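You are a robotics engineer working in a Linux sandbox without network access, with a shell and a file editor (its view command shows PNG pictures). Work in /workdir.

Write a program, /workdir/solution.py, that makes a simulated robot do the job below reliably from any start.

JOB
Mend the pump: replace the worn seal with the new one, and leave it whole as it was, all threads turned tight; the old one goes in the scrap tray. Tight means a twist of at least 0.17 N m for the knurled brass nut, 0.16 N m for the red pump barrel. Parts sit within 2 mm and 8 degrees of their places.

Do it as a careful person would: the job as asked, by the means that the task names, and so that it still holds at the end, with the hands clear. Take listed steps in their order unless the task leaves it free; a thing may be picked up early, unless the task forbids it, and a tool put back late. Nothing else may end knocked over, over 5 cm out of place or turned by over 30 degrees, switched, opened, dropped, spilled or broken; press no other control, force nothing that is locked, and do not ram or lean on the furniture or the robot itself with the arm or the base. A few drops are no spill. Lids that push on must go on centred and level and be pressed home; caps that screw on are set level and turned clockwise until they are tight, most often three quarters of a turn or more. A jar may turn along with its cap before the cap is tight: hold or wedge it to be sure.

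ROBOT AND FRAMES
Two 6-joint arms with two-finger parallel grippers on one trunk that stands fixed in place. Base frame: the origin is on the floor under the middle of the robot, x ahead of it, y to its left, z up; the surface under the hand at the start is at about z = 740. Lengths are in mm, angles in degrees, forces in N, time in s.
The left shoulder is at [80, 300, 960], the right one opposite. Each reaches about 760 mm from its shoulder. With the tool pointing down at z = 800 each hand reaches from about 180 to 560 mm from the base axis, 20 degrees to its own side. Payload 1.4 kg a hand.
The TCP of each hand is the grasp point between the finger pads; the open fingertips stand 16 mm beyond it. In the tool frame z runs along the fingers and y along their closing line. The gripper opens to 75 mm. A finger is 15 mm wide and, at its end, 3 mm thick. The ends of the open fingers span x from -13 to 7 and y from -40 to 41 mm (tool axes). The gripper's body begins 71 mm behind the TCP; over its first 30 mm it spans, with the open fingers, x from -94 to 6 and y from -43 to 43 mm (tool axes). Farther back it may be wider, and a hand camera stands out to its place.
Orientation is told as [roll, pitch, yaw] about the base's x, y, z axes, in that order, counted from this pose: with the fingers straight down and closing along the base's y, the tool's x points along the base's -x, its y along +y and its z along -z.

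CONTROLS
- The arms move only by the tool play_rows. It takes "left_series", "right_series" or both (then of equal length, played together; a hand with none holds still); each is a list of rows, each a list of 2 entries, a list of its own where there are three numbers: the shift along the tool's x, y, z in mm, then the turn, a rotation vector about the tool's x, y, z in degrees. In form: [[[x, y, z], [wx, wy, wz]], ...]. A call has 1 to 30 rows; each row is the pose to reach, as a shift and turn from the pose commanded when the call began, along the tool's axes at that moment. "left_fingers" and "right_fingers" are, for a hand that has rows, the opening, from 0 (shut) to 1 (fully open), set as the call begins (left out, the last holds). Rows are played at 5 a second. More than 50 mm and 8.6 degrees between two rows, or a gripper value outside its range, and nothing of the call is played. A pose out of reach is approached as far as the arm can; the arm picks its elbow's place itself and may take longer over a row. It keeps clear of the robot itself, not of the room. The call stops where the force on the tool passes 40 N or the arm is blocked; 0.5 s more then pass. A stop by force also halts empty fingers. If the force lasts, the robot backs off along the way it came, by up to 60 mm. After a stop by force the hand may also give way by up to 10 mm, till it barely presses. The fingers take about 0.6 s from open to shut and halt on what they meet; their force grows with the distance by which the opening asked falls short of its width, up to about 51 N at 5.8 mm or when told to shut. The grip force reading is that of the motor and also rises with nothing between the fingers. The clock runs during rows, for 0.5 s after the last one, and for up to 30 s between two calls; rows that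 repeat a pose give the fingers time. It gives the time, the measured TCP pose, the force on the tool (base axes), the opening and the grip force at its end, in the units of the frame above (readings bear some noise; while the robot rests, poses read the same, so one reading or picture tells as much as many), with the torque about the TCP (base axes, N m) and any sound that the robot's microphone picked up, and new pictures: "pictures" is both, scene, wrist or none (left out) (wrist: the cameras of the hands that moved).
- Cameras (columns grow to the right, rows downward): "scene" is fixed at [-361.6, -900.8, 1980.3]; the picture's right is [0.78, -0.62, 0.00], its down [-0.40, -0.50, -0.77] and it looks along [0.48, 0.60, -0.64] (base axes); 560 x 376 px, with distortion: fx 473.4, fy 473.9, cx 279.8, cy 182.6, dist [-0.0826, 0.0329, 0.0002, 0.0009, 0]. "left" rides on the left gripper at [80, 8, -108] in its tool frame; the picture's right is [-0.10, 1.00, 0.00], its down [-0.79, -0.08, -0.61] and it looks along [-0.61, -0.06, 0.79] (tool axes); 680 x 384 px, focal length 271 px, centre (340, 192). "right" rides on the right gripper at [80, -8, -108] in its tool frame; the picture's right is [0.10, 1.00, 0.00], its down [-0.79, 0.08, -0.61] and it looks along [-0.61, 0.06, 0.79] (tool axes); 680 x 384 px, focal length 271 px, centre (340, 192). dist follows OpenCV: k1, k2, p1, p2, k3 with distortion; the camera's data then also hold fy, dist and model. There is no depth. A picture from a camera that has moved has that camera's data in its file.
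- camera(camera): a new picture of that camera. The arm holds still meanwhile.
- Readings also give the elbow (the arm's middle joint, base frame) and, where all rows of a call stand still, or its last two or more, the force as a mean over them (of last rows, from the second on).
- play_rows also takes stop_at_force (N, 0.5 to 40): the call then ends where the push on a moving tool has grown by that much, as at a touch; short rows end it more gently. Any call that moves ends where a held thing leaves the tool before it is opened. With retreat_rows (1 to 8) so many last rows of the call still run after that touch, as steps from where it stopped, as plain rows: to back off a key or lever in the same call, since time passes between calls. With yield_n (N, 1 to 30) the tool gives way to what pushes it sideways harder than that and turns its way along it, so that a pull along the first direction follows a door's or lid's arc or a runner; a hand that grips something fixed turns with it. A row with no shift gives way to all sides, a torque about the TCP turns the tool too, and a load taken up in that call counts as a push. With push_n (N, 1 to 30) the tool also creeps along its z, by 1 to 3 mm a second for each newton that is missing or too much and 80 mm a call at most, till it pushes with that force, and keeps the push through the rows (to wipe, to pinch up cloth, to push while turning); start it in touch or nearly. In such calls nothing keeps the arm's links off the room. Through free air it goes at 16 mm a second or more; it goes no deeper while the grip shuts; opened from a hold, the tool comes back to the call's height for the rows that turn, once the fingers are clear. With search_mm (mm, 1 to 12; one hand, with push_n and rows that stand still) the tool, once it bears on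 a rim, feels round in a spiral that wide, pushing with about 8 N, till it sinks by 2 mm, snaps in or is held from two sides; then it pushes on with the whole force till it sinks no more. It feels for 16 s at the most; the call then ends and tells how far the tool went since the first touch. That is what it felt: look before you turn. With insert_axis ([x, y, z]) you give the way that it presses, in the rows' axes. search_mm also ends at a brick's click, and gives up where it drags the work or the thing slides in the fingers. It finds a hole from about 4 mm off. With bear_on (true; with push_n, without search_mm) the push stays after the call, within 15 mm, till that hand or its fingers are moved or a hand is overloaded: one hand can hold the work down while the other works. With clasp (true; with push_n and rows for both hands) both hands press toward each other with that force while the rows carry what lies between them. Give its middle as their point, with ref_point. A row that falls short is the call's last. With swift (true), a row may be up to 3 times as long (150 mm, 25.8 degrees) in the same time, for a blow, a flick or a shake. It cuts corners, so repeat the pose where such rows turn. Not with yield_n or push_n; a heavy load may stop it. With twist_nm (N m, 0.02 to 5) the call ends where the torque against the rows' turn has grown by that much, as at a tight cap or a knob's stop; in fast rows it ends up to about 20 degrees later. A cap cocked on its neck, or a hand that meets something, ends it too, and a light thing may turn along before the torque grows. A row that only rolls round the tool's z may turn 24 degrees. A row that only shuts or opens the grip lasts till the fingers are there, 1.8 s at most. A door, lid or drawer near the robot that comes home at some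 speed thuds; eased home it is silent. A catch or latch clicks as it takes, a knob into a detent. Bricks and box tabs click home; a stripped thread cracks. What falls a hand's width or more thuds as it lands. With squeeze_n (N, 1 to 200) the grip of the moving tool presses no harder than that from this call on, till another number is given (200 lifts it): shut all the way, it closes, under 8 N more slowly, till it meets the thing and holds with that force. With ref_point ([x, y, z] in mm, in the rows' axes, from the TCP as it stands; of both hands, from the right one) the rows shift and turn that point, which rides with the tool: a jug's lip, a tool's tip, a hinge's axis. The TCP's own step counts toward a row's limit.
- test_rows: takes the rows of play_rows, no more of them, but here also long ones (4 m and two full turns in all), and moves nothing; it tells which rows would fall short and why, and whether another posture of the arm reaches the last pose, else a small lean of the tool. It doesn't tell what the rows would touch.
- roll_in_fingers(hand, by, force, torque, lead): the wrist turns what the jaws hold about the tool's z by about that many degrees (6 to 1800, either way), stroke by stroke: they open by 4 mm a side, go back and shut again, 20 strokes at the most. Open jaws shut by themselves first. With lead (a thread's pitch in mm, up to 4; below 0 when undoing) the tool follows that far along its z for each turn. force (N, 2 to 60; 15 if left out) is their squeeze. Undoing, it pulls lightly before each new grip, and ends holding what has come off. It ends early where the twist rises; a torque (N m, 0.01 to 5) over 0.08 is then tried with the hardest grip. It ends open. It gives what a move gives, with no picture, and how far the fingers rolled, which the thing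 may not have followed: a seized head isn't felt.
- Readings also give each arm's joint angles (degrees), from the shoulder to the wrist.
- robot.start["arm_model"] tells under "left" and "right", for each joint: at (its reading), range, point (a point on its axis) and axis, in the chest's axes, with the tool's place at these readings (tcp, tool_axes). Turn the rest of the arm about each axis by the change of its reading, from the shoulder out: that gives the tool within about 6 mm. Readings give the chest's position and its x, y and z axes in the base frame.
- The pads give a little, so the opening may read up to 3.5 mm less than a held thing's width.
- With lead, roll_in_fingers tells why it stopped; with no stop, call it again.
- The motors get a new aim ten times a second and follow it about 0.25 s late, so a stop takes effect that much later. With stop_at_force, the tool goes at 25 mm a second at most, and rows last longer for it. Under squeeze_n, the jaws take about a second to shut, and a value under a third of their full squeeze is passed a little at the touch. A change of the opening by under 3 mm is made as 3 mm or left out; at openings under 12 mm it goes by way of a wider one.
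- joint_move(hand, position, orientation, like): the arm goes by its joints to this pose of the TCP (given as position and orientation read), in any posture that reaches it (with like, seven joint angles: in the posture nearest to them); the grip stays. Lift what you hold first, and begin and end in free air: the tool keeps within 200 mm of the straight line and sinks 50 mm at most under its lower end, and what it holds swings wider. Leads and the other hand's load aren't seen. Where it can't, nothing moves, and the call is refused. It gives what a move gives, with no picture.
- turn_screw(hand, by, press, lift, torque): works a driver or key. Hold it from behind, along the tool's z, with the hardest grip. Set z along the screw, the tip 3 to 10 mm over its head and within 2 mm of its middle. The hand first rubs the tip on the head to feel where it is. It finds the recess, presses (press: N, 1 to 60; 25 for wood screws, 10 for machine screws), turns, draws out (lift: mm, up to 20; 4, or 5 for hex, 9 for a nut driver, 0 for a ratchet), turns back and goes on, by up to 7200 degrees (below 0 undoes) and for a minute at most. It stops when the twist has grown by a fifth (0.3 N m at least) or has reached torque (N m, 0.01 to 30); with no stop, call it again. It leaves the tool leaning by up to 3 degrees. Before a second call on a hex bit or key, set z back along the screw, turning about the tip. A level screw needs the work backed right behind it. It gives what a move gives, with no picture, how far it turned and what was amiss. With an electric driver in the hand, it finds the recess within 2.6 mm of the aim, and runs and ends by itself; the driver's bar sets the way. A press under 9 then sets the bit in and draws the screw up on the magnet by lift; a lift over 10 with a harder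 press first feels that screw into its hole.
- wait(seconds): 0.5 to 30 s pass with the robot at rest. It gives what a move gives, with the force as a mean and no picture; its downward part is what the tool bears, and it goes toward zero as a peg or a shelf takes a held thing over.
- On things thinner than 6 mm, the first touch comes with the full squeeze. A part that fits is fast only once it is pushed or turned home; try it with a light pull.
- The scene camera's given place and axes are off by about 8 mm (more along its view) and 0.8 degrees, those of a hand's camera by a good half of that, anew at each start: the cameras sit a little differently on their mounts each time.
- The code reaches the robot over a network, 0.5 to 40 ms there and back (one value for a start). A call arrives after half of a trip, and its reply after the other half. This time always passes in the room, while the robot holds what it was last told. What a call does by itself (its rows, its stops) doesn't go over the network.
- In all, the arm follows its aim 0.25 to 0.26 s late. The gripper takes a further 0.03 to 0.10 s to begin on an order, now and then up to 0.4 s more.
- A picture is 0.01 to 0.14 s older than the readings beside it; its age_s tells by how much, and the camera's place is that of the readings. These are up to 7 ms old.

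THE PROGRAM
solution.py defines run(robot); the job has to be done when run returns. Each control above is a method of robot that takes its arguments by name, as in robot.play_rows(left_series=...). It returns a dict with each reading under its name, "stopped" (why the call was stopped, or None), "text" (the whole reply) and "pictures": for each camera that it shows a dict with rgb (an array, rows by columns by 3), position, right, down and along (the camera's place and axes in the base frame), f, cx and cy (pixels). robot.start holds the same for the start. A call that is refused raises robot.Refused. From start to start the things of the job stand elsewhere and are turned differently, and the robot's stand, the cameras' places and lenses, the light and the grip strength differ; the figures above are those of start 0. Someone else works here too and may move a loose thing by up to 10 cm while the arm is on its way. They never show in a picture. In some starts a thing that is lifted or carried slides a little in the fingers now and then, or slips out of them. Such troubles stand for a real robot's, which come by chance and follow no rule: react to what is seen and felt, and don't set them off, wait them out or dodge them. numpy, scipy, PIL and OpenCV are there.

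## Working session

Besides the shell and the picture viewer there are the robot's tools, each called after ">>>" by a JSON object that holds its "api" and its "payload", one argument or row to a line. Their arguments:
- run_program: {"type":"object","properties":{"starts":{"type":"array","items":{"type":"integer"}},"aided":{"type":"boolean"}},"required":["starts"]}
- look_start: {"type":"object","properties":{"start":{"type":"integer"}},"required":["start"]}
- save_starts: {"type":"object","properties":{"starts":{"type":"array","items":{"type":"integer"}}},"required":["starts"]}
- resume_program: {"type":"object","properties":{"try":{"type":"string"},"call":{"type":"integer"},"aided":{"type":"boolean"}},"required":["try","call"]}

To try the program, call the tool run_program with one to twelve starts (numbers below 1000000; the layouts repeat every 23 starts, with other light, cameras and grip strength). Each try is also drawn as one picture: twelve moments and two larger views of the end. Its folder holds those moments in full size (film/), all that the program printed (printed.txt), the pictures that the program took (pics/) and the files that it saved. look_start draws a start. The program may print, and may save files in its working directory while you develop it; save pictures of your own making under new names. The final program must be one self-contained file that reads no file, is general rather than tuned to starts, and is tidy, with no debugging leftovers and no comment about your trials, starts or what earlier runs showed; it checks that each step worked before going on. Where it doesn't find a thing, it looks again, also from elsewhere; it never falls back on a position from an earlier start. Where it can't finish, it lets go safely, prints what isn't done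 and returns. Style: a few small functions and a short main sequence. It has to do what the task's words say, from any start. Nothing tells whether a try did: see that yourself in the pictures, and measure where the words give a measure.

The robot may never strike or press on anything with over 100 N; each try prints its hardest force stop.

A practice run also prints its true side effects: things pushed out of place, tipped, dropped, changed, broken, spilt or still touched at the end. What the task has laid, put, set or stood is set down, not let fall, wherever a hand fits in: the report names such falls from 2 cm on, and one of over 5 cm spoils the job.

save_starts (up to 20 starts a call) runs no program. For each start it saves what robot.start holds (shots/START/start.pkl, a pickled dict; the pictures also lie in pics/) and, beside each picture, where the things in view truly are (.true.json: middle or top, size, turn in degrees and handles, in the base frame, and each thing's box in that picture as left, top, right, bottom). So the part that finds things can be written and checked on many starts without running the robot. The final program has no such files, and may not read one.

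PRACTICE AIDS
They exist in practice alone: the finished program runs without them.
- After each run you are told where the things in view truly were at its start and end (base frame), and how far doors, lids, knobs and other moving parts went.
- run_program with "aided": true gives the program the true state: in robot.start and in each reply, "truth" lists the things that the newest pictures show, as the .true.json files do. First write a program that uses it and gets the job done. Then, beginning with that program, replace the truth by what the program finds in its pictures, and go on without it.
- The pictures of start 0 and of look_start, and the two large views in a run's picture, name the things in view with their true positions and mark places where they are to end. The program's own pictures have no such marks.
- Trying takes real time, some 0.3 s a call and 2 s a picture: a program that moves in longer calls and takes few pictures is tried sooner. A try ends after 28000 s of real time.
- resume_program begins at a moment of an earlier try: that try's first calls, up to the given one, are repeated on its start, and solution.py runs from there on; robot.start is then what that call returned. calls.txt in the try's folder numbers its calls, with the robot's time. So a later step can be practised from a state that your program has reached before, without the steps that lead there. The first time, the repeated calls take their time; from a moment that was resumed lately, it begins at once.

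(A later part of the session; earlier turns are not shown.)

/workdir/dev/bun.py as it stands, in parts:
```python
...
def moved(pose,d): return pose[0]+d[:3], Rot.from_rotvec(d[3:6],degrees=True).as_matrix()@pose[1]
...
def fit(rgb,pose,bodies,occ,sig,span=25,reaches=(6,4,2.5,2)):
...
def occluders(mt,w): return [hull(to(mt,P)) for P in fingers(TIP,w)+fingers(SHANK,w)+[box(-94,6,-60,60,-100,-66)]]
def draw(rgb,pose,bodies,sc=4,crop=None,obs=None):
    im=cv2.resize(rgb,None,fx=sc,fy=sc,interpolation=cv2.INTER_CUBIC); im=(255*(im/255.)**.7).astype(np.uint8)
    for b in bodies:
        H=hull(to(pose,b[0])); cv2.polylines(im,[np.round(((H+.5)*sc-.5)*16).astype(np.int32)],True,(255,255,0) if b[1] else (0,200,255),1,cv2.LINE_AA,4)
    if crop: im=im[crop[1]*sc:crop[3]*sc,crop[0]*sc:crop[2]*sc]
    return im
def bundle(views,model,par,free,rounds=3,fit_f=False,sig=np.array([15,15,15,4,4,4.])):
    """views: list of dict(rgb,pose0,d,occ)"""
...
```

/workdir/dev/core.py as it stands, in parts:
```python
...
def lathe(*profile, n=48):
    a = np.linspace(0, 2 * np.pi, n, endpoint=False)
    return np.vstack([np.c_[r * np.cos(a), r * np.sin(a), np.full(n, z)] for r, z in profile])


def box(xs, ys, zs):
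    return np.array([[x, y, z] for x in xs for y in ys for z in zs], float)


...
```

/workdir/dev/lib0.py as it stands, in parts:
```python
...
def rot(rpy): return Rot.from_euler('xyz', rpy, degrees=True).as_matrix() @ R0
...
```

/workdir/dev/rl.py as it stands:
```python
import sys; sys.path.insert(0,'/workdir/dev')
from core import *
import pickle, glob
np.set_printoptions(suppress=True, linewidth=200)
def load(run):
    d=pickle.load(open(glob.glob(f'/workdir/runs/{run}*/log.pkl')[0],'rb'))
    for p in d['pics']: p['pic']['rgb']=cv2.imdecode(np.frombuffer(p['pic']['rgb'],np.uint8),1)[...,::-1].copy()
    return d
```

View /tmp/m.png

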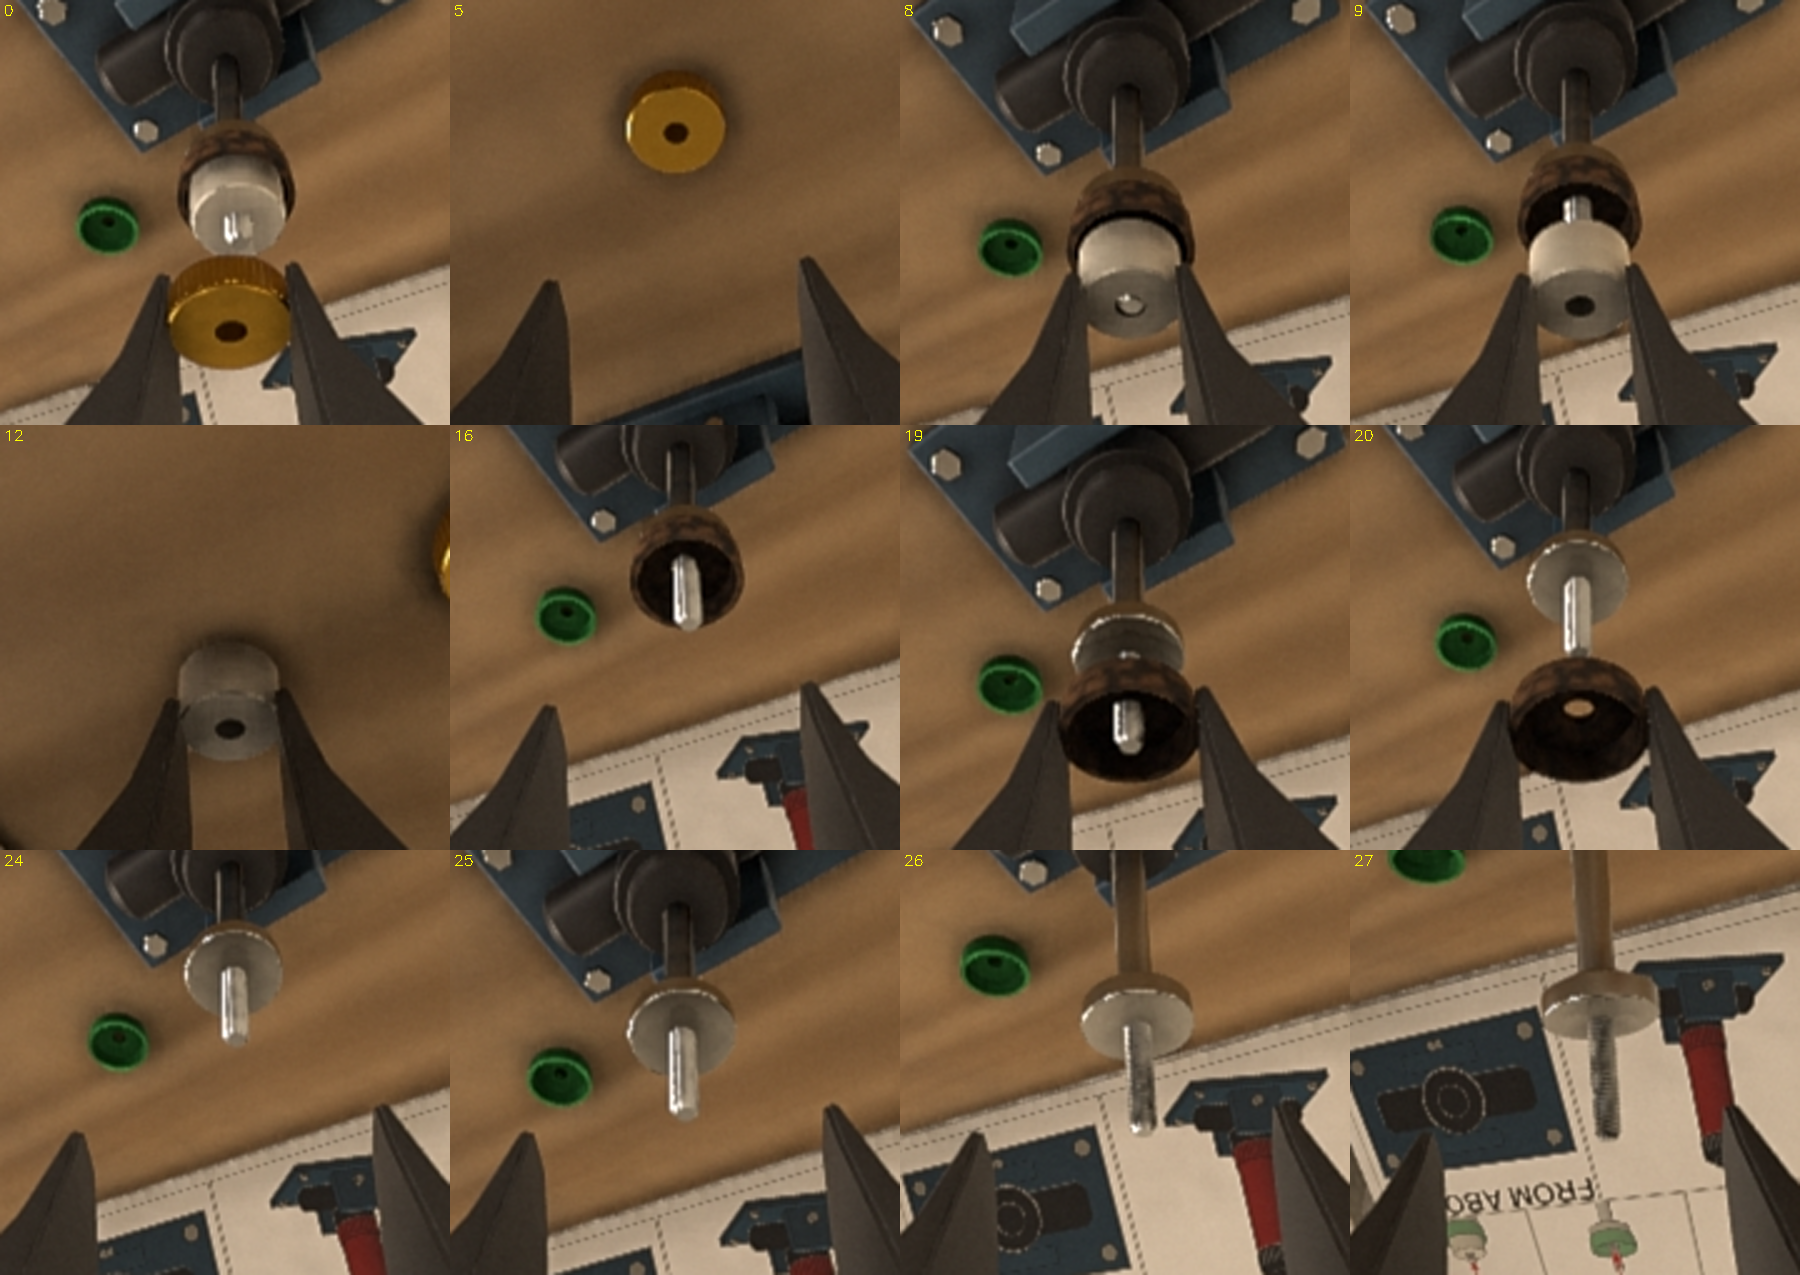

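```bash
cd /workdir/dev; cat bun.py; cat b1.py; python3 - <<'EOF'
from rl import *
d=load('011')
for e in d['log'][:1]: print(e['r'].keys())
import json,glob
f=sorted(glob.glob('/workdir/runs/011_start1/pics/*'))[:4]; print(f)
t=json.load(open(glob.glob('/workdir/shots/1/pics/*left.true.json')[0])); print(t if len(str(t))<2500 else str(t)[:2500])
EOF
```

```text
import pickle, vis
from vis import *
from lib0 import rot, rpy
from scipy.sparse import lil_matrix
TIP=np.array([[6.4,7.5,-11.2],[6.5,2.65,16],[5.7,.15,16],[-4.65,.1,16],[-17.1,.1,1.9],[6.5,.1,-11.2]])
SHANK=np.array([[6.4,7.5,-11.2],[-17.1,.1,1.9],[6.5,.1,-11.2],[7,29,-65],[-60,0,-46],[7,0,-65],[-60,29,-65]])
def fingers(P,w): return [(P+[0,w/2,0])*[1,s,1] for s in (-1,1)]
def given(r,s):
    p=r['pictures'][s]; return np.array(p['position'],float), Rot.from_matrix(np.array([p['right'],p['down'],p['along']]).T).as_matrix()
def mount0(r,s):
    p,Rc=given(r,s); R=rot(r[s+'_orientation']); return R.T@(p-r[s+'_position']), R.T@Rc
def moved(pose,d): return pose[0]+d[:3], Rot.from_rotvec(d[3:6],degrees=True).as_matrix()@pose[1]
def to(pose,P): return (P-pose[0])@pose[1]
CH={'blue':(-1,0,1),'bright':(.5,.5,0),'red':(1,-1.6,0),'dark':(-1,0,.3),'green':(-1,1,0),'white':(0,0,1),'brass':(.3,1,-1.8),'steel':(.4,.3,.3)}
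def chan(rgb,c): return rgb.astype(np.float32)@np.array(CH[c] if isinstance(c,str) else c,np.float32)
def collect(rgb,pose,bodies,occ,reach):
    """bodies: list of (points, channel or None, indices of bodies that hide it)"""
    X=[to(pose,b[0]) for b in bodies]; H=[hull(x) for x in X]; out=[]
    for k,(P,c,hid) in enumerate(bodies):
        if c is None: continue
        i,j,t,n=outline(X[k]); uv=proj(X[k][i]*(1-t)+X[k][j]*t)
        ok=~hidden(uv,occ+[H[h] for h in hid])
        if ok.sum()<2: continue
        i,j,t,n,uv=i[ok],j[ok],t[ok],n[ok],uv[ok]
        off,g=edges(chan(rgb,c),uv,n,reach); ok=g>max(1.5,.3*np.median(g))
        out.append((k,i[ok],j[ok],t[ok],n[ok],(uv+off[:,None]*n)[ok]))
    return out
def resid(pose,bodies,obs,fs=1):
    return np.concatenate([(((proj(to(pose,bodies[k][0][i]*(1-t)+bodies[k][0][j]*t))-C)*fs+C-q)*n).sum(1) for k,i,j,t,n,q in obs]+[np.zeros(0)])
def shift(rgb,pose,bodies,occ,span):
    X=[to(pose,b[0]) for b in bodies]; H=[hull(x) for x in X]; S=0
    for k,(P,c,hid) in enumerate(bodies):
        if c is None: continue
        i,j,t,n=outline(X[k],4); uv=proj(X[k][i]*(1-t)+X[k][j]*t); ok=~hidden(uv,[H[h] for h in hid])
        im=cv2.GaussianBlur(chan(rgb,c),(0,0),1.5); gx,gy=[np.pad(cv2.Sobel(im,-1,*a)/8,span+1) for a in((1,0),(0,1))]
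        for (u,v),m in zip(np.round(uv[ok]).astype(int)+1,n[ok]):
            S=S+np.clip(-(gx[v:v+2*span+1,u:u+2*span+1]*m[0]+gy[v:v+2*span+1,u:u+2*span+1]*m[1]),-3,6)
    v,u=np.unravel_index(np.argmax(S),S.shape); return np.array([u-span,v-span])
def fit(rgb,pose,bodies,occ,sig,span=25,reaches=(6,4,2.5,2)):
    d=np.zeros(6)
    if span:
        s=shift(rgb,pose,bodies,occ,span); z=np.mean(to(pose,bodies[0][0])[:,2]); d[:3]=-pose[1]@np.r_[s*z/F,0]
    for reach in reaches:
        o=collect(rgb,moved(pose,d),bodies,occ,reach)
        def f(d):
            e=resid(moved(pose,d),bodies,o)/(reach/5); return np.r_[np.sign(e)*np.sqrt(np.log1p(e*e)),d/sig]
        d=least_squares(f,d).x
    return moved(pose,d),d,resid(moved(pose,d),bodies,o)
def calib(r,s):
    w=r[s+'_width']; B=[(P,(-1,0,.6),[2,3]) for P in fingers(TIP,w)]+[(P,None,[]) for P in fingers(SHANK,w)]
    m=mount0(r,s); best=None
    for dz in (-8,0,8):
        a=fit(r['pictures'][s]['rgb'],(m[0]+dz*m[1][:,2],m[1]),B,[],np.array([6,6,6,.5,.5,.5]),span=12); sc=(abs(a[2])<.4).sum()
        if best is None or sc>best[0]: best=(sc,a)
    return best[1][0]
def occluders(mt,w): return [hull(to(mt,P)) for P in fingers(TIP,w)+fingers(SHANK,w)+[box(-94,6,-60,60,-100,-66)]]
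def draw(rgb,pose,bodies,sc=4,crop=None,obs=None):
    im=cv2.resize(rgb,None,fx=sc,fy=sc,interpolation=cv2.INTER_CUBIC); im=(255*(im/255.)**.7).astype(np.uint8)
    for b in bodies:
        H=hull(to(pose,b[0])); cv2.polylines(im,[np.round(((H+.5)*sc-.5)*16).astype(np.int32)],True,(255,255,0) if b[1] else (0,200,255),1,cv2.LINE_AA,4)
    if crop: im=im[crop[1]*sc:crop[3]*sc,crop[0]*sc:crop[2]*sc]
    return im
def bundle(views,model,par,free,rounds=3,fit_f=False,sig=np.array([15,15,15,4,4,4.])):
    """views: list of dict(rgb,pose0,d,occ)"""
    fs=1.
    for rnd in range(rounds):
        O=[collect(v['rgb'],moved(v['pose0'],v['d']),model(par,v),v['occ'],3 if rnd<rounds-1 else 2) for v in views]
        x0=np.array([par[k] for k in free]+[(fs-1)*100]); m=len(x0)
        def g(x):
            p=dict(par,**dict(zip(free,x))); d=x[m:].reshape(-1,6)
            e=np.concatenate([resid(moved(v['pose0'],dd),model(p,v),o,1+x[m-1]/100*fit_f) for v,dd,o in zip(views,d,O)])/.5
            return np.r_[np.sign(e)*np.sqrt(np.log1p(e*e)),(d/sig).ravel(),(x[:m]-x0)*.5]
        cnt=[sum(len(a[1]) for a in o) for o in O]; n=sum(cnt); N=6*len(views); S=lil_matrix((n+N+m,m+N)); c=0
        for k,a in enumerate(cnt): S[c:c+a,:m]=1; S[c:c+a,m+6*k:m+6*k+6]=1; c+=a
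        for j in range(N): S[n+j,m+j]=1
        for j in range(m): S[n+N+j,j]=1
        from scipy.optimize._numdiff import approx_derivative
        so=least_squares(g,np.r_[x0,np.concatenate([v['d'] for v in views])],jac=lambda x:approx_derivative(g,x,'2-point',sparsity=S).toarray(),max_nfev=20)
        par.update(zip(free,so.x)); fs=1+so.x[m-1]/100*fit_f
        for v,d in zip(views,so.x[m:].reshape(-1,6)): v['d']=d
    print({k:round(float(par[k]),2) for k in free},'f',round(fs,4),'med',round(np.median(abs(so.fun[:n]))*.5,3))
from bun import *
from PIL import Image
par=dict(a=37.4,b=61.8,t=4.5,bx=28.2,by=52.6,bz=8.5,br=5,j0=14,j1=24,jy=21,jz=40,rt=16.3,rc=17.5,z0=50,z1=62,c0=152,c1=171,rk=17.5,rn=8,top=178,ch=1.5)
def model(p,v=None):
    p=type('P',(),p)
    B=[(box(-p.a,p.a,-p.b,p.b,0,p.t),'blue',[5,6,7,8,9]),]
    B+=[(lathe((p.br,p.t),(p.br,p.bz),n=16)+[sx*p.bx,sy*p.by,0],'bright',[5,6,7,8,9]) for sx in(-1,1) for sy in(-1,1)]
    B+=[(box(s*p.j0,s*p.j1,-p.jy,p.jy,p.t,p.jz),None,[]) for s in (-1,1)]
    B+=[(lathe((p.rc,p.z0),(p.rc,p.z1)),'red',[8,9]),(lathe((p.rt,p.z1),(p.rt,p.c0)),'red',[7,9]),(lathe((p.rk,p.c0),(p.rk,p.c1-p.ch),(p.rk-p.ch,p.c1)),'dark',[10]),(lathe((p.rn,p.c1),(p.rn,p.top)),None,[]),(lathe((2.5,p.top),n=16),(-1,-1,-1),[])]
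    return B
if __name__=='__main__':
    L6=pickle.load(open('../runs/006_start1/log.pkl','rb')); mt=calib(L6[1][2],'left'); print(mt[0],mount0(L6[1][2],'left')[0])
    views=[]
    for tag,s,r in pickle.load(open('../runs/004_start1/log.pkl','rb'))[:10]+pickle.load(open('../runs/005_start1/log.pkl','rb'))[1:3]:
        if s not in r['pictures']: continue
        R=rot(r['left_orientation']); pose=(r['left_position']+R@mt[0]-[477,105,740],R@mt[1])
        v=dict(rgb=r['pictures'][s]['rgb'],pose0=pose,occ=occluders(mt,r['left_width']),r=r)
        _,v['d'],e=fit(v['rgb'],pose,model(par),v['occ'],np.array([15,15,15,4,4,4.]))
        views.append(v)
    free=['a','b','t','bx','by','bz','br','rt','rc','z0','c0','c1','rk']
    bundle(views,model,par,free,4)
    bundle(views,model,par,free,2,True)
    for v in views:
        p,R=moved(v['pose0'],v['d']); Rt=R@mt[1].T; r=v['r']
        print(r['left_position'],r['left_orientation'],'tcp err',np.round(p-Rt@mt[0]+[477,105,740]-r['left_position'],1),np.round(v['d'][3:],1))
    Image.fromarray(np.hstack([draw(views[k]['rgb'],moved(views[k]['pose0'],views[k]['d']),model(par),4,c) for k,c in ((3,(270,60,420,270)),(4,(240,20,390,230)),(7,(260,0,410,210)))])).save('/tmp/a.png')
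dict_keys(['stopped', 'text', 'time', 'left_position', 'left_orientation', 'left_force', 'left_torque', 'left_width', 'left_gripper_force', 'left_joint angles', 'left_elbow', 'right_position', 'right_orientation', 'right_force', 'right_torque', 'right_width', 'right_gripper_force', 'right_joint angles', 'right_elbow', 'chest position', 'chest axes', 'taken', 'truth', 'arm_model'])
['/workdir/runs/011_start1/pics/387_left.json', '/workdir/runs/011_start1/pics/387_left.png', '/workdir/runs/011_start1/pics/388_left.json', '/workdir/runs/011_start1/pics/388_left.png']
{'time_s': 0.0, 'things': [{'name': 'new seal', 'centre': [538.0, 7.0, 745.0], 'size': [29.0, 29.0, 10.0], 'yaw': -40.0, 'tilt': 0, 'foot_top_z': [740.0, 750.0], 'box': [97, 209, 108, 220]}, {'name': 'red pump barrel', 'centre': [477.0, 105.0, 854.0], 'size': [35.0, 35.0, 128.0], 'yaw': -90.0, 'tilt': 0, 'foot_top_z': [790.0, 918.0], 'box': [3, 187, 164, 348]}, {'name': 'scrap', 'top': [358.0, -49.0, 744.0], 'size': [69.0, 94.0], 'yaw': 162.0}, {'name': 'brush wheel', 'centre': [437.0, -290.0, 756.0], 'size': [33.0, 44.0, 33.0], 'yaw': -75.0, 'tilt': 0, 'foot_top_z': [740.0, 773.0]}, {'name': 'front orange clip', 'centre': [432.0, -433.0, 776.0], 'handles': [[425.0, -433.0, 778.0]], 'moves': 'turns', 'axis': [0.0, -1.0, 0.0], 'pivot': [445.0, -433.0, 774.0], 'now': 80.0, 'shut_open': [0.0, 80.0]}, {'name': 'brush wheel', 'centre': [517.0, -300.0, 756.0], 'size': [33.0, 44.0, 33.0], 'yaw': -84.0, 'tilt': 0, 'foot_top_z': [740.0, 773.0]}, {'name': 'paddle wheel', 'centre': [512.0, -235.0, 756.0], 'size': [33.0, 44.0, 33.0], 'yaw': -100.0, 'tilt': 0, 'foot_top_z': [740.0, 773.0]}, {'name': 'black handle', 'centre': [470.0, -180.0, 751.0], 'size': [22.0, 89.0, 23.0], 'yaw': -86.0, 'tilt': 0, 'foot_top_z': [740.0, 763.0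]}, {'name': 'blue cleaner tub', 'centre': [461.0, -425.0, 764.0], 'size': [150.0, 66.0, 48.0], 'yaw': -90.0, 'tilt': 0, 'foot_top_z': [740.0, 788.0]}, {'name': 'back orange clip', 'centre': [512.0, -433.0, 776.0], 'handles': [[519.0, -433.0, 777.0]], 'moves': 'turns', 'axis': [0.0, 1.0, 0.0], 'pivot': [499.0, -433.0, 774.0], 'now': 80.0, 'shut_open': [0.0, 80.0]}, {'name': 'yellow sponge', 'centre': [437.0, -550.0, 767.0], 'size': [20.0, 36.0, 54.0], 'yaw': -76.0, 'tilt': 0, 'foot_top_z': [740.0, 794.0]}, {'name': 'scrap tray', 'centre': [358.0, -49.0, 751.0], 'size': [75.0, 100.0, 22.0], 'yaw': 162.0, 'tilt': 0, 'foot_top_z': [740.0, 762.0], 'box': [0, 98, 9, 124]}, {'name': 'leaflet', 'centre': [726.0, -425.0, 873.0], 'size': [420.0, 193.0, 265.0], 'yaw': -90.0, 'tilt': 0, 'foot_top_z': [740.0, 1005.0], 'box': [0, 269, 26, 343]}, {'name': 'clear cleaner lid', 'centre': [517.0, -615.0, 758.0], 'size': [156.0, 50.0, 37.0], 'yaw': -87.0, 'tilt': 0, 'foot_top_z': [740.0, 777.0]}, {'name': 'leaflet', 'centre': [739.0, 32.0, 873.0], 'size': [420.0, 193.0, 265.0], 'yaw': -96.0, 'tilt': 0, 'foot_top_z': [740.0, 1005.0], 'box': [0, 264, 320, 384]}]}
```

```bash
cd /workdir/dev; cat > b2.py <<'EOF'
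import rl
from bun import *
from PIL import Image
par=dict(a=38.1,b=62.4,t=4.6,bx=28.2,by=52.3,bz=10,br=4.5,rf=12.5,zf=115,rs=3,zs=139.5,rs2=2.3,zs2=140.5,w0=13,w1=14.5,zw0=115,zw1=125,rp=10.8,zp0=118,zp1=134,rn=12.5,zn0=134,zn1=143,rh=3.3,rb=14.5,zb=58)
def model(p,v):
    p=type('P',(),p); s=v['state']
    B=[(box(-p.a,p.a,-p.b,p.b,0,p.t),'blue',0)]
    B+=[(lathe((p.br,p.t),(p.br,p.bz),n=16)+[sx*p.bx,sy*p.by,0],'bright',0) for sx in(-1,1) for sy in(-1,1)]
    B+=[(box(k*16,k*27,-23,23,p.t,41),None,1) for k in (-1,1)]+[(lathe((18,35),(18,50)),None,1),(lathe((4,50),(4,108)),None,2)]
    B+=[(box(-12,12,-45,45,10,35),None,1)]
    if s==0:
        B+=[(lathe((p.rf,p.zf)),(-.3,0,1),3),(lathe((p.rs,p.zf),(p.rs,p.zs),(p.rs2,p.zs2)),(0,0,1),4)]
    else:
        B+=[(lathe((p.rf,108),(p.rf,p.zf)),None,3),(lathe((p.w0,p.zw0),(p.w1,p.zw1)),(-.5,-.5,0),4)]
    if s==1: B+=[(lathe((p.rs,118),(p.rs,p.zs),(p.rs2,p.zs2)),(0,0,1),5)]
    if s>=2: B+=[(lathe((p.rp,p.zw1),(p.rp,p.zp1)),(0,0,1),5)]
    if s>=3: B+=[(lathe((p.rn,p.zn0+v['rise']),(p.rn,p.zn1+v['rise'])),(.2,1,-1.8),6)]
    return [(P,c,[m for m,b in enumerate(B) if m!=k and b[2]>=max(l,1)]) for k,(P,c,l) in enumerate(B)]
if __name__=='__main__':
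    views=[]
    for run,ks in (('009',[(0,3),(1,3),(10,3),(11,3),(20,3),(28,3),(29,3),(30,3)]),('011',[(7,2),(6,2),(16,1),(17,1),(24,0),(25,0),(26,0),(27,0),(28,0),(29,0),(30,0)])):
        d=rl.load(run)
        for k,s in ks:
            p=d['pics'][k]; rp,R=p['read']; mt=p['mount']
            R2=Rot.from_rotvec([-.5,-.7,2.3],degrees=True).as_matrix()@R
            v=dict(rgb=p['pic']['rgb'],pose0=(rp+R2@mt[0]-[477,105,740],R2@mt[1]),occ=occluders(mt,p['width']),state=s,rise=0,p=p,name=f'{run}/{k}')
            _,v['d'],e=fit(v['rgb'],v['pose0'],model(par,v),v['occ'],np.array([15,15,15,4,4,4.]))
            views.append(v)
    free=['a','b','bx','by','bz','br','rf','rs','zs2','zs','w0','w1','zw0','rp','zp1','rn','zn0']
    bundle(views,model,par,free,4)
    for v in views:
        p,R=moved(v['pose0'],v['d']); mt=v['p']['mount']; Rt=R@mt[1].T; rp,Rr=v['p']['read']
        print(v['name'],np.round(rp),'tcp err',np.round(p-Rt@mt[0]+[477,105,740]-rp,1),np.round(Rot.from_matrix(Rt@Rr.T).as_rotvec(degrees=True),1))
    ims=[draw(v['rgb'],moved(v['pose0'],v['d']),model(par,v),4,(280,50,400,200)) for v in [views[k] for k in (2,3,8,10,12,13,14,17)]]
    Image.fromarray(np.vstack([np.hstack(ims[:4]),np.hstack(ims[4:])])).save('/tmp/a.png')
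EOF
python3 b2.py; python3 - <<'EOF'
from rl import *
d=load('011')
print([(t['name'],t.get('size')) for t in d['log'][0]['r']['truth']][:6]); print([(k,p['tag']) for k,p in enumerate(d['pics'])])
EOF
```

```text
{'a': 38.45, 'b': 63.13, 'bx': 28.61, 'by': 53.27, 'bz': 10.04, 'br': 4.3, 'rf': 12.92, 'rs': 3.15, 'zs2': 141.3, 'zs': 138.84, 'w0': 13.98, 'w1': 14.55, 'zw0': 117.03, 'rp': 12.31, 'zp1': 132.85, 'rn': 12.72, 'zn0': 135.45} f 1.0 med 0.149
009/0 [471. 104. 927.] tcp err [-2.5 -0.9  3.8] [-0.6 -0.6  2.3]
009/1 [477. 108. 897.] tcp err [-0.7  3.7  2.9] [ 0.2 -0.3  2.6]
009/10 [472. 107. 917.] tcp err [-2.3 -0.7  3.7] [-0.4 -0.7  2.3]
009/11 [475. 109. 887.] tcp err [-2.2 -0.9  3.1] [-0.5 -0.5  2.4]
009/20 [478. 106. 918.] tcp err [-2.1 -0.7  3.8] [-0.3 -0.7  2.4]
009/28 [478. 110. 917.] tcp err [-2.4 -0.4  3.8] [-0.5 -0.6  2.3]
009/29 [477. 112. 901.] tcp err [-3.   0.1  2.7] [-0.7 -0.2  2.2]
009/30 [477. 106. 902.] tcp err [-0.7 -2.2  3.4] [-0.5 -1.1  2.2]
011/7 [476. 104. 896.] tcp err [-2.5 -0.2  2.9] [-0.5 -0.6  2.3]
011/6 [474. 102. 925.] tcp err [-2.4 -0.6  3.6] [-0.5 -0.5  2.3]
011/16 [474. 105. 925.] tcp err [-2.4 -0.3  3.6] [-0.5 -0.7  2.4]
011/17 [477. 103. 883.] tcp err [-2.1 -0.1  2.9] [-0.6 -0.6  2.4]
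011/24 [478. 104. 925.] tcp err [-2.2 -0.3  3.2] [-0.6 -0.4  2.3]
011/25 [478. 102. 900.] tcp err [-1.6  1.4  2.7] [-0.7 -0.4  2.4]
011/26 [473. 103. 895.] tcp err [-3.8  2.6  3.4] [-0.9 -0.1  2.3]
011/27 [468. 102. 891.] tcp err [ 5.5  3.1 -8.9] [-1.2 -5.9  3.1]
011/28 [479.  95. 911.] tcp err [-0.  -1.8  3.4] [-0.4 -1.1  2.3]
011/29 [479. 105. 909.] tcp err [-0.6  3.5  2.6] [-0.1 -0.2  2.8]
011/30 [475.  98. 932.] tcp err [-1.7  1.1  3.5] [-0.6 -0.4  2.5]
[('new seal', [29.0, 29.0, 10.0]), ('white spreader', [22.0, 22.0, 16.0]), ('knurled brass nut', [25.0, 25.0, 9.0]), ('red pump barrel', [35.0, 35.0, 128.0]), ('worn seal', [29.0, 29.0, 10.0]), ('scrap', [69.0, 94.0])]
[(0, 'locate<main'), (1, 'put<main'), (2, 'put<main'), (3, 'put<main'), (4, 'put<main'), (5, 'put<main'), (6, 'locate<main'), (7, 'locate<main'), (8, 'main<run'), (9, 'main<run'), (10, 'main<run'), (11, 'put<main'), (12, 'put<main'), (13, 'put<main'), (14, 'put<main'), (15, 'put<main'), (16, 'locate<main'), (17, 'locate<main'), (18, 'main<run'), (19, 'main<run'), (20, 'main<run'), (21, 'main<run'), (22, 'main<run'), (23, 'main<run'), (24, 'locate<main'), (25, 'locate<main'), (26, 'locate<main'), (27, 'locate<main'), (28, 'locate<main'), (29, 'locate<main'), (30, 'locate<main')]
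```

View /tmp/a.png

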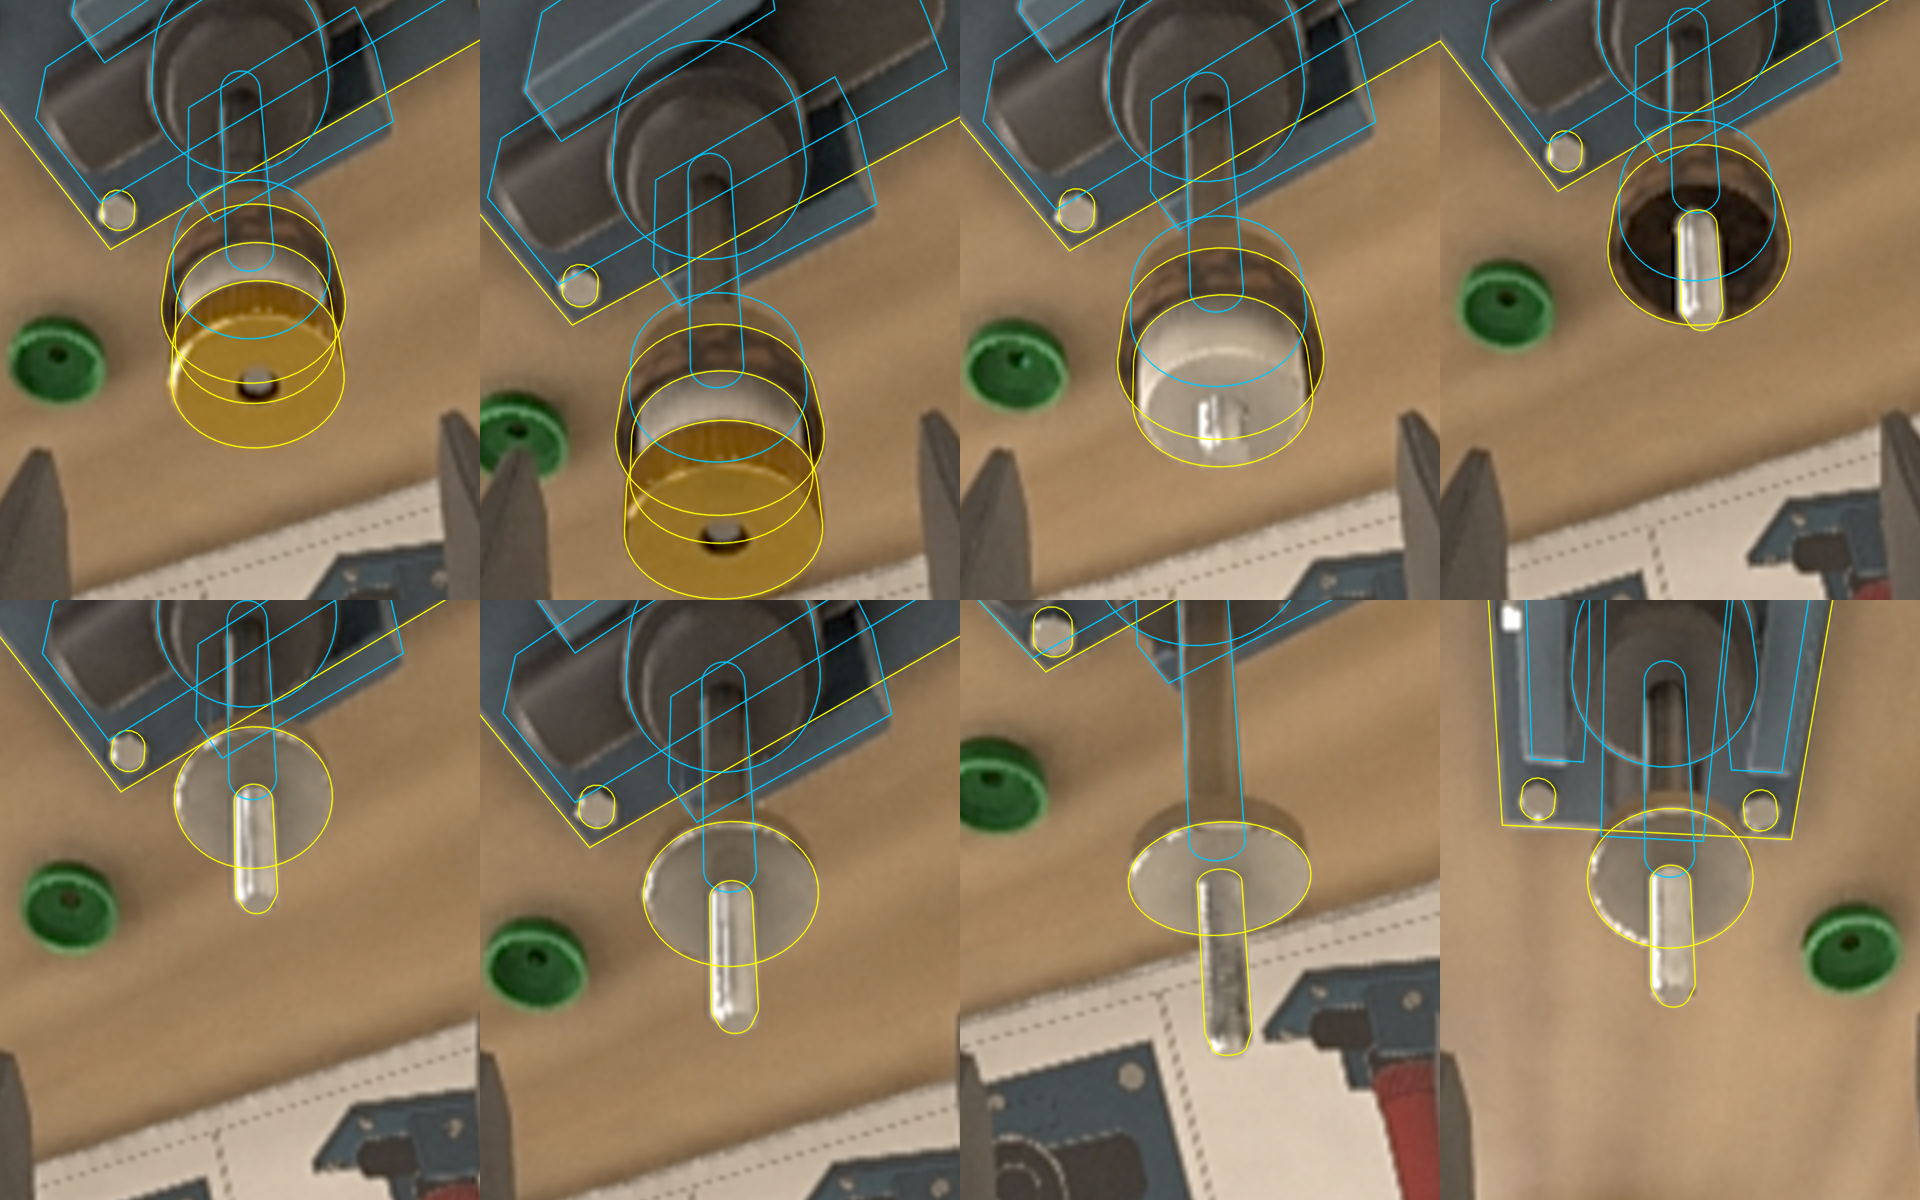

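```bash
cd /workdir/dev; sed -i "s/(lathe((p.rp,p.zw1),(p.rp,p.zp1)),(0,0,1),5)/(lathe((p.rp,p.zw1),(p.rp,p.zp1)),(0,0,1),4)/; s/free=\['a','b','bx','by','bz','br','rf','rs','zs2','zs','w0','w1','zw0','rp','zp1','rn','zn0'\]/free=['a','b','t','bx','by','bz','br','rf','zf','rs','zs2','zs','w0','zw0','rp','zp1','zn0']/" b2.py; python3 b2.py | cut -c1-260; python3 - <<'EOF'
import json,glob
for s in range(23):
    T={}
    L=[]
    for f in glob.glob(f'/workdir/shots/{s}/pics/*.true.json'):
        for t in json.load(open(f))['things']:
            if t['name']=='leaflet':
                k=(tuple(t['centre'][:2]),t['yaw'])
                if k not in L: L.append(k)
            else: T.setdefault(t['name'],t)
    g=lambda n:(lambda t:f"{t['centre'][0]:.0f},{t['centre'][1]:.0f} y{t['yaw']:.0f}")(T[n]) if n in T else '-'
    oth=[(t['centre'][1],t['centre'][0],n) for n,t in T.items() if n not in('new seal','red pump barrel','scrap tray','scrap') and 'centre' in t]
    o=max(oth) if oth else ''
    print(s,'pump',g('red pump barrel'),'| seal',g('new seal'),'| tray',g('scrap tray'),'| leaf',sorted(L,key=lambda k:-k[0][1])[:1],o)
EOF
```

```text
{'a': 37.57, 'b': 62.16, 't': 8.08, 'bx': 28.33, 'by': 52.58, 'bz': 12.72, 'br': 4.16, 'rf': 12.86, 'zf': 114.87, 'rs': 3.13, 'zs2': 140.98, 'zs': 138.6, 'w0': 13.91, 'zw0': 116.79, 'rp': 11.51, 'zp1': 133.62, 'zn0': 134.75} f 1.0 med 0.149
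009/0 [471. 104. 927.] tcp err [-2.7 -0.8  3.2] [-0.8 -1.   2.2]
009/1 [477. 108. 897.] tcp err [-0.9  3.   1.4] [-0.3 -0.2  2.6]
009/10 [472. 107. 917.] tcp err [-2.4 -0.6  3. ] [-0.6 -1.   2.3]
009/11 [475. 109. 887.] tcp err [-2.3 -0.8  2.7] [-0.8 -1.   2.3]
009/20 [478. 106. 918.] tcp err [-2.2 -0.6  3.1] [-0.5 -1.   2.3]
009/28 [478. 110. 917.] tcp err [-2.5 -0.3  3.1] [-0.8 -0.9  2.2]
009/29 [477. 112. 901.] tcp err [-3.3  0.3  2.4] [-1.1 -0.8  2.1]
009/30 [477. 106. 902.] tcp err [-0.9 -2.3  2.9] [-0.3 -1.5  2.3]
011/7 [476. 104. 896.] tcp err [-2.6 -0.1  2.5] [-0.8 -1.   2.2]
011/6 [474. 102. 925.] tcp err [-2.7 -0.4  2.9] [-0.7 -0.9  2.3]
011/16 [474. 105. 925.] tcp err [-2.4 -0.3  2.9] [-0.7 -1.1  2.3]
011/17 [477. 103. 883.] tcp err [-2.2  0.   2.7] [-0.9 -1.   2.3]
011/24 [478. 104. 925.] tcp err [-2.2 -0.2  2.3] [-0.8 -0.7  2.2]
011/25 [478. 102. 900.] tcp err [-1.6  1.4  2.2] [-0.9 -0.8  2.3]
011/26 [473. 103. 895.] tcp err [-3.1  2.5  2.4] [-1.4 -0.7  1.9]
011/27 [468. 102. 891.] tcp err [ 6.3  3.1 -9. ] [-1.7 -4.   3.3]
011/28 [479.  95. 911.] tcp err [ 0.  -1.8  2.6] [-0.1 -1.5  2.4]
011/29 [479. 105. 909.] tcp err [-0.5  2.5  0.3] [-0.5 -0.3  2.8]
011/30 [475.  98. 932.] tcp err [-1.7  1.2  2.6] [-0.8 -0.7  2.4]
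0 pump 477,205 y-90 | seal 575,188 y-85 | tray 501,58 y-42 | leaf [((726.0, -325.0), -90.0)] (-80.0, 470.0, 'black handle')
1 pump 477,105 y-90 | seal 538,7 y-40 | tray 358,-49 y162 | leaf [((739.0, 32.0), -96.0)] (-180.0, 470.0, 'black handle')
2 pump 477,55 y-90 | seal 446,162 y-142 | tray 432,-113 y85 | leaf [((730.0, 52.0), -87.0)] (-230.0, 470.0, 'black handle')
3 pump 477,155 y-90 | seal 514,265 y40 | tray 366,76 y-139 | leaf [((691.0, 103.0), -82.0)] (-130.0, 470.0, 'black handle')
4 pump 477,105 y-90 | seal 444,208 y-18 | tray 449,-30 y-87 | leaf [((694.0, 97.0), -91.0)] (-180.0, 470.0, 'black handle')
5 pump 477,55 y-90 | seal 371,50 y-133 | tray 423,-151 y79 | leaf [((659.0, 21.0), -86.0)] (-230.0, 470.0, 'black handle')
6 pump 477,105 y-90 | seal 407,86 y1 | tray 400,-31 y122 | leaf [((737.0, 115.0), -90.0)] (-180.0, 470.0, 'black handle')
7 pump 477,105 y-90 | seal 539,-72 y-16 | tray 402,-56 y-56 | leaf [((677.0, 188.0), -99.0)] (-180.0, 470.0, 'black handle')
8 pump 477,155 y-90 | seal 468,2 y102 | tray 552,-31 y8 | leaf [((789.0, 98.0), -87.0)] (-130.0, 470.0, 'black handle')
9 pump 477,105 y-90 | seal 450,-93 y-74 | tray 366,78 y-177 | leaf [((664.0, 54.0), -83.0)] (-180.0, 470.0, 'black handle')
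10 pump 477,105 y-90 | seal 495,-21 y-29 | tray 315,-16 y153 | leaf [((755.0, 90.0), -82.0)] (-180.0, 470.0, 'black handle')
11 pump 477,105 y-90 | seal 545,-15 y-47 | tray 370,-38 y-134 | leaf [((764.0, 46.0), -80.0)] (-180.0, 470.0, 'black handle')
12 pump 477,105 y-90 | seal 343,26 y102 | tray 451,-69 y-146 | leaf [((667.0, 221.0), -79.0)] (-180.0, 470.0, 'black handle')
13 pump 477,105 y-90 | seal 490,-38 y125 | tray 388,-1 y57 | leaf [((657.0, 212.0), -94.0)] (-180.0, 470.0, 'black handle')
14 pump 477,105 y-90 | seal 350,142 y-89 | tray 472,-49 y148 | leaf [((681.0, 93.0), -96.0)] (-180.0, 470.0, 'black handle')
15 pump 477,105 y-90 | seal 349,-19 y148 | tray 525,-35 y-60 | leaf [((748.0, 44.0), -104.0)] (-180.0, 470.0, 'black handle')
16 pump 477,105 y-90 | seal 581,14 y131 | tray 459,-76 y111 | leaf [((772.0, 75.0), -106.0)] (-180.0, 470.0, 'black handle')
17 pump 477,105 y-90 | seal 455,-77 y-33 | tray 358,-103 y180 | leaf [((654.0, 175.0), -91.0)] (-180.0, 470.0, 'black handle')
18 pump 477,105 y-90 | seal 484,-45 y37 | tray 561,148 y-161 | leaf [((757.0, 62.0), -99.0)] (-180.0, 470.0, 'black handle')
19 pump 477,105 y-90 | seal 507,-90 y-175 | tray 329,-32 y-36 | leaf [((720.0, 204.0), -77.0)] (-180.0, 470.0, 'black handle')
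20 pump 477,155 y-90 | seal 503,27 y-63 | tray 419,-8 y-177 | leaf [((711.0, 269.0), -88.0)] (-130.0, 470.0, 'black handle')
21 pump 477,105 y-90 | seal 355,-10 y142 | tray 467,-73 y40 | leaf [((752.0, 103.0), -111.0)] (-180.0, 470.0, 'black handle')
22 pump 527,155 y-90 | seal 435,185 y-159 | tray 406,65 y-84 | leaf [((731.0, 238.0), -102.0)] (-130.0, 520.0, 'black handle')
```

```bash
cd /workdir/dev; cat > b3.py <<'EOF'
import rl, b2
from bun import *
from PIL import Image
par=dict(b2.par,t0=0,t=6,rt=16.5,rc=17.5,z0=50,z1=63,c0=153.5,c1=171.5,rk=17.5,ch=1.5,rf=12.8,w0=13.9,zw0=116.5,rp=11.2,zs=138.6,zs2=141)
def model(p,v):
    if v['state']<9:
        B=b2.model(p,v); B[0]=(box(-p['a'],p['a'],-p['b'],p['b'],p['t0'],p['t']),)+B[0][1:]; return B
    p=type('P',(),p)
    B=[(box(-p.a,p.a,-p.b,p.b,p.t0,p.t),'blue',0)]
    B+=[(lathe((p.br,p.t),(p.br,p.bz),n=16)+[sx*p.bx,sy*p.by,0],'bright',0) for sx in(-1,1) for sy in(-1,1)]
    B+=[(box(k*16,k*27,-23,23,p.t,41),None,1) for k in (-1,1)]+[(box(-12,12,-45,45,10,35),None,1)]
    B+=[(lathe((p.rc,p.z0),(p.rc,p.z1)),'red',2),(lathe((p.rt,p.z1),(p.rt,p.c0)),'red',2),(lathe((p.rk,p.c0),(p.rk,p.c1-p.ch),(p.rk-p.ch,p.c1)),(-1,0,.5),3),(lathe((8,p.c1),(8,178)),None,4)]
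    return [(P,c,[m for m,b in enumerate(B) if m!=k and b[2]>=max(l,1)]) for k,(P,c,l) in enumerate(B)]
views=[]
for run,ks in (('009',[(0,3),(1,3),(10,3),(11,3),(29,3),(30,3)]),('011',[(7,2),(6,2),(16,1),(17,1),(24,0),(25,0),(26,0),(28,0),(29,0),(30,0)])):
    d=rl.load(run)
    for k,s in ks:
        p=d['pics'][k]; rp,R=p['read']; mt=p['mount']
        R2=Rot.from_rotvec([-.5,-.7,2.3],degrees=True).as_matrix()@R
        views.append(dict(rgb=p['pic']['rgb'],pose0=(rp+R2@mt[0]-[477,105,740],R2@mt[1]),occ=occluders(mt,p['width']),state=s,rise=0,read=(rp,R),mt=mt,name=f'{run}/{k}'))
for tag,s,r in pickle.load(open('../runs/004_start1/log.pkl','rb'))[:10]+pickle.load(open('../runs/005_start1/log.pkl','rb'))[1:3]:
    if s not in r['pictures']: continue
    R=rot(r['left_orientation']); R2=Rot.from_rotvec([-.5,-.7,2.3],degrees=True).as_matrix()@R; rp=np.array(r['left_position'])
    views.append(dict(rgb=r['pictures'][s]['rgb'],pose0=(rp+R2@mt[0]-[477,105,740],R2@mt[1]),occ=occluders(mt,r['left_width']),state=9,read=(rp,R),mt=mt,name=str(np.round(r['left_orientation']))))
for v in views: _,v['d'],e=fit(v['rgb'],v['pose0'],model(par,v),v['occ'],np.array([15,15,15,4,4,4.]))
free=['a','b','t','t0','bx','by','bz','br','rf','zf','rs','zs2','zs','w0','zw0','rp','zp1','zn0','rt','c0','c1','rk','z1']
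bundle(views,model,par,free,4)
for v in views:
    p,R=moved(v['pose0'],v['d']); mt=v['mt']; Rt=R@mt[1].T; rp,Rr=v['read']
    print(v['name'],np.round(rp),'tcp err',np.round(p-Rt@mt[0]+[477,105,740]-rp,1),np.round(Rot.from_matrix(Rt@Rr.T).as_rotvec(degrees=True),1))
ims=[draw(v['rgb'],moved(v['pose0'],v['d']),model(par,v),3,(240,0,440,260)) for v in [views[k] for k in (1,19,20,23)]]
Image.fromarray(np.hstack(ims)).save('/tmp/a.png')
EOF
python3 b3.py | cut -c1-400
```

```text
{'a': 37.99, 'b': 62.44, 't': 6.88, 't0': 1.24, 'bx': 28.29, 'by': 52.58, 'bz': 11.95, 'br': 4.35, 'rf': 12.88, 'zf': 114.74, 'rs': 3.14, 'zs2': 140.96, 'zs': 138.39, 'w0': 13.95, 'zw0': 116.78, 'rp': 11.51, 'zp1': 133.51, 'zn0': 134.75, 'rt': 16.64, 'c0': 152.42, 'c1': 171.22, 'rk': 18.1, 'z1': 63.37} f 1.0 med 0.137
009/0 [471. 104. 927.] tcp err [-2.6 -0.8  3.2] [-0.7 -0.9  2.2]
009/1 [477. 108. 897.] tcp err [-0.8  3.6  2.2] [-0.2 -0.2  2.6]
009/10 [472. 107. 917.] tcp err [-2.3 -0.7  3. ] [-0.5 -1.   2.3]
009/11 [475. 109. 887.] tcp err [-2.2 -0.9  2.7] [-0.7 -0.9  2.3]
009/29 [477. 112. 901.] tcp err [-3.1  0.1  2.2] [-1.  -0.6  2.2]
009/30 [477. 106. 902.] tcp err [-0.8 -2.3  2.9] [-0.3 -1.4  2.3]
011/7 [476. 104. 896.] tcp err [-2.5 -0.2  2.4] [-0.7 -0.9  2.2]
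011/6 [474. 102. 925.] tcp err [-2.6 -0.5  2.8] [-0.7 -0.9  2.3]
011/16 [474. 105. 925.] tcp err [-2.3 -0.4  2.8] [-0.6 -1.   2.4]
011/17 [477. 103. 883.] tcp err [-2.1 -0.1  2.6] [-0.8 -0.9  2.3]
011/24 [478. 104. 925.] tcp err [-2.3 -0.3  2.4] [-0.7 -0.7  2.2]
011/25 [478. 102. 900.] tcp err [-1.6  1.4  2.1] [-0.9 -0.8  2.3]
011/26 [473. 103. 895.] tcp err [-3.   2.3  2.2] [-1.3 -0.5  2.1]
011/28 [479.  95. 911.] tcp err [-0.  -1.8  2.7] [-0.2 -1.4  2.3]
011/29 [479. 105. 909.] tcp err [-0.6  3.4  1.8] [-0.4 -0.3  2.8]
011/30 [475.  98. 932.] tcp err [-1.8  1.2  2.6] [-0.7 -0.7  2.4]
[  0.  -1. -24.] [418. 207. 901.] tcp err [-1.2  1.8  4.8] [-0.  -1.   2.7]
[  0.  -1. -25.] [419. 183. 866.] tcp err [-1.8  4.3  5.3] [-0.2 -1.2  2.9]
[  3.   3. -10.] [392. 170. 877.] tcp err [-3.3  2.3  3.7] [ 0.4 -0.7  2.7]
[-1. -2.  0.] [412. 103. 944.] tcp err [0.1 0.2 2.9] [-0.  -1.   2.6]
[ 0.  0. 39.] [435. 102. 955.] tcp err [ 0.7 -1.6  2.6] [ 0.2 -1.1  2.2]
[ 0.  0. 80.] [477. 104. 951.] tcp err [ 1.4 -0.6  3.3] [ 0.1 -1.   2.3]
[ 0.  0. 80.] [477. 105. 951.] tcp err [ 1.4 -0.6  3.1] [ 0.2 -1.   2.3]
[-0.  0. 61.] [477. 105. 898.] tcp err [ 1.4 -0.2  2.4] [ 0.  -1.   2.4]
[ 0.  0. 60.] [476. 106. 893.] tcp err [ 1.4 -0.1  2. ] [ 0.1 -0.9  2.4]
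[ 1.  0. 60.] [476. 106. 890.] tcp err [1.4 0.2 1.6] [ 0.2 -1.   2.4]
[ 0.  0. 60.] [448. 105. 952.] tcp err [2.1 1.7 2.8] [ 0.3 -1.1  2.7]
[ 0. -0. 69.] [473. 101. 901.] tcp err [1.9 0.3 2.2] [ 0.  -1.   2.2]
```

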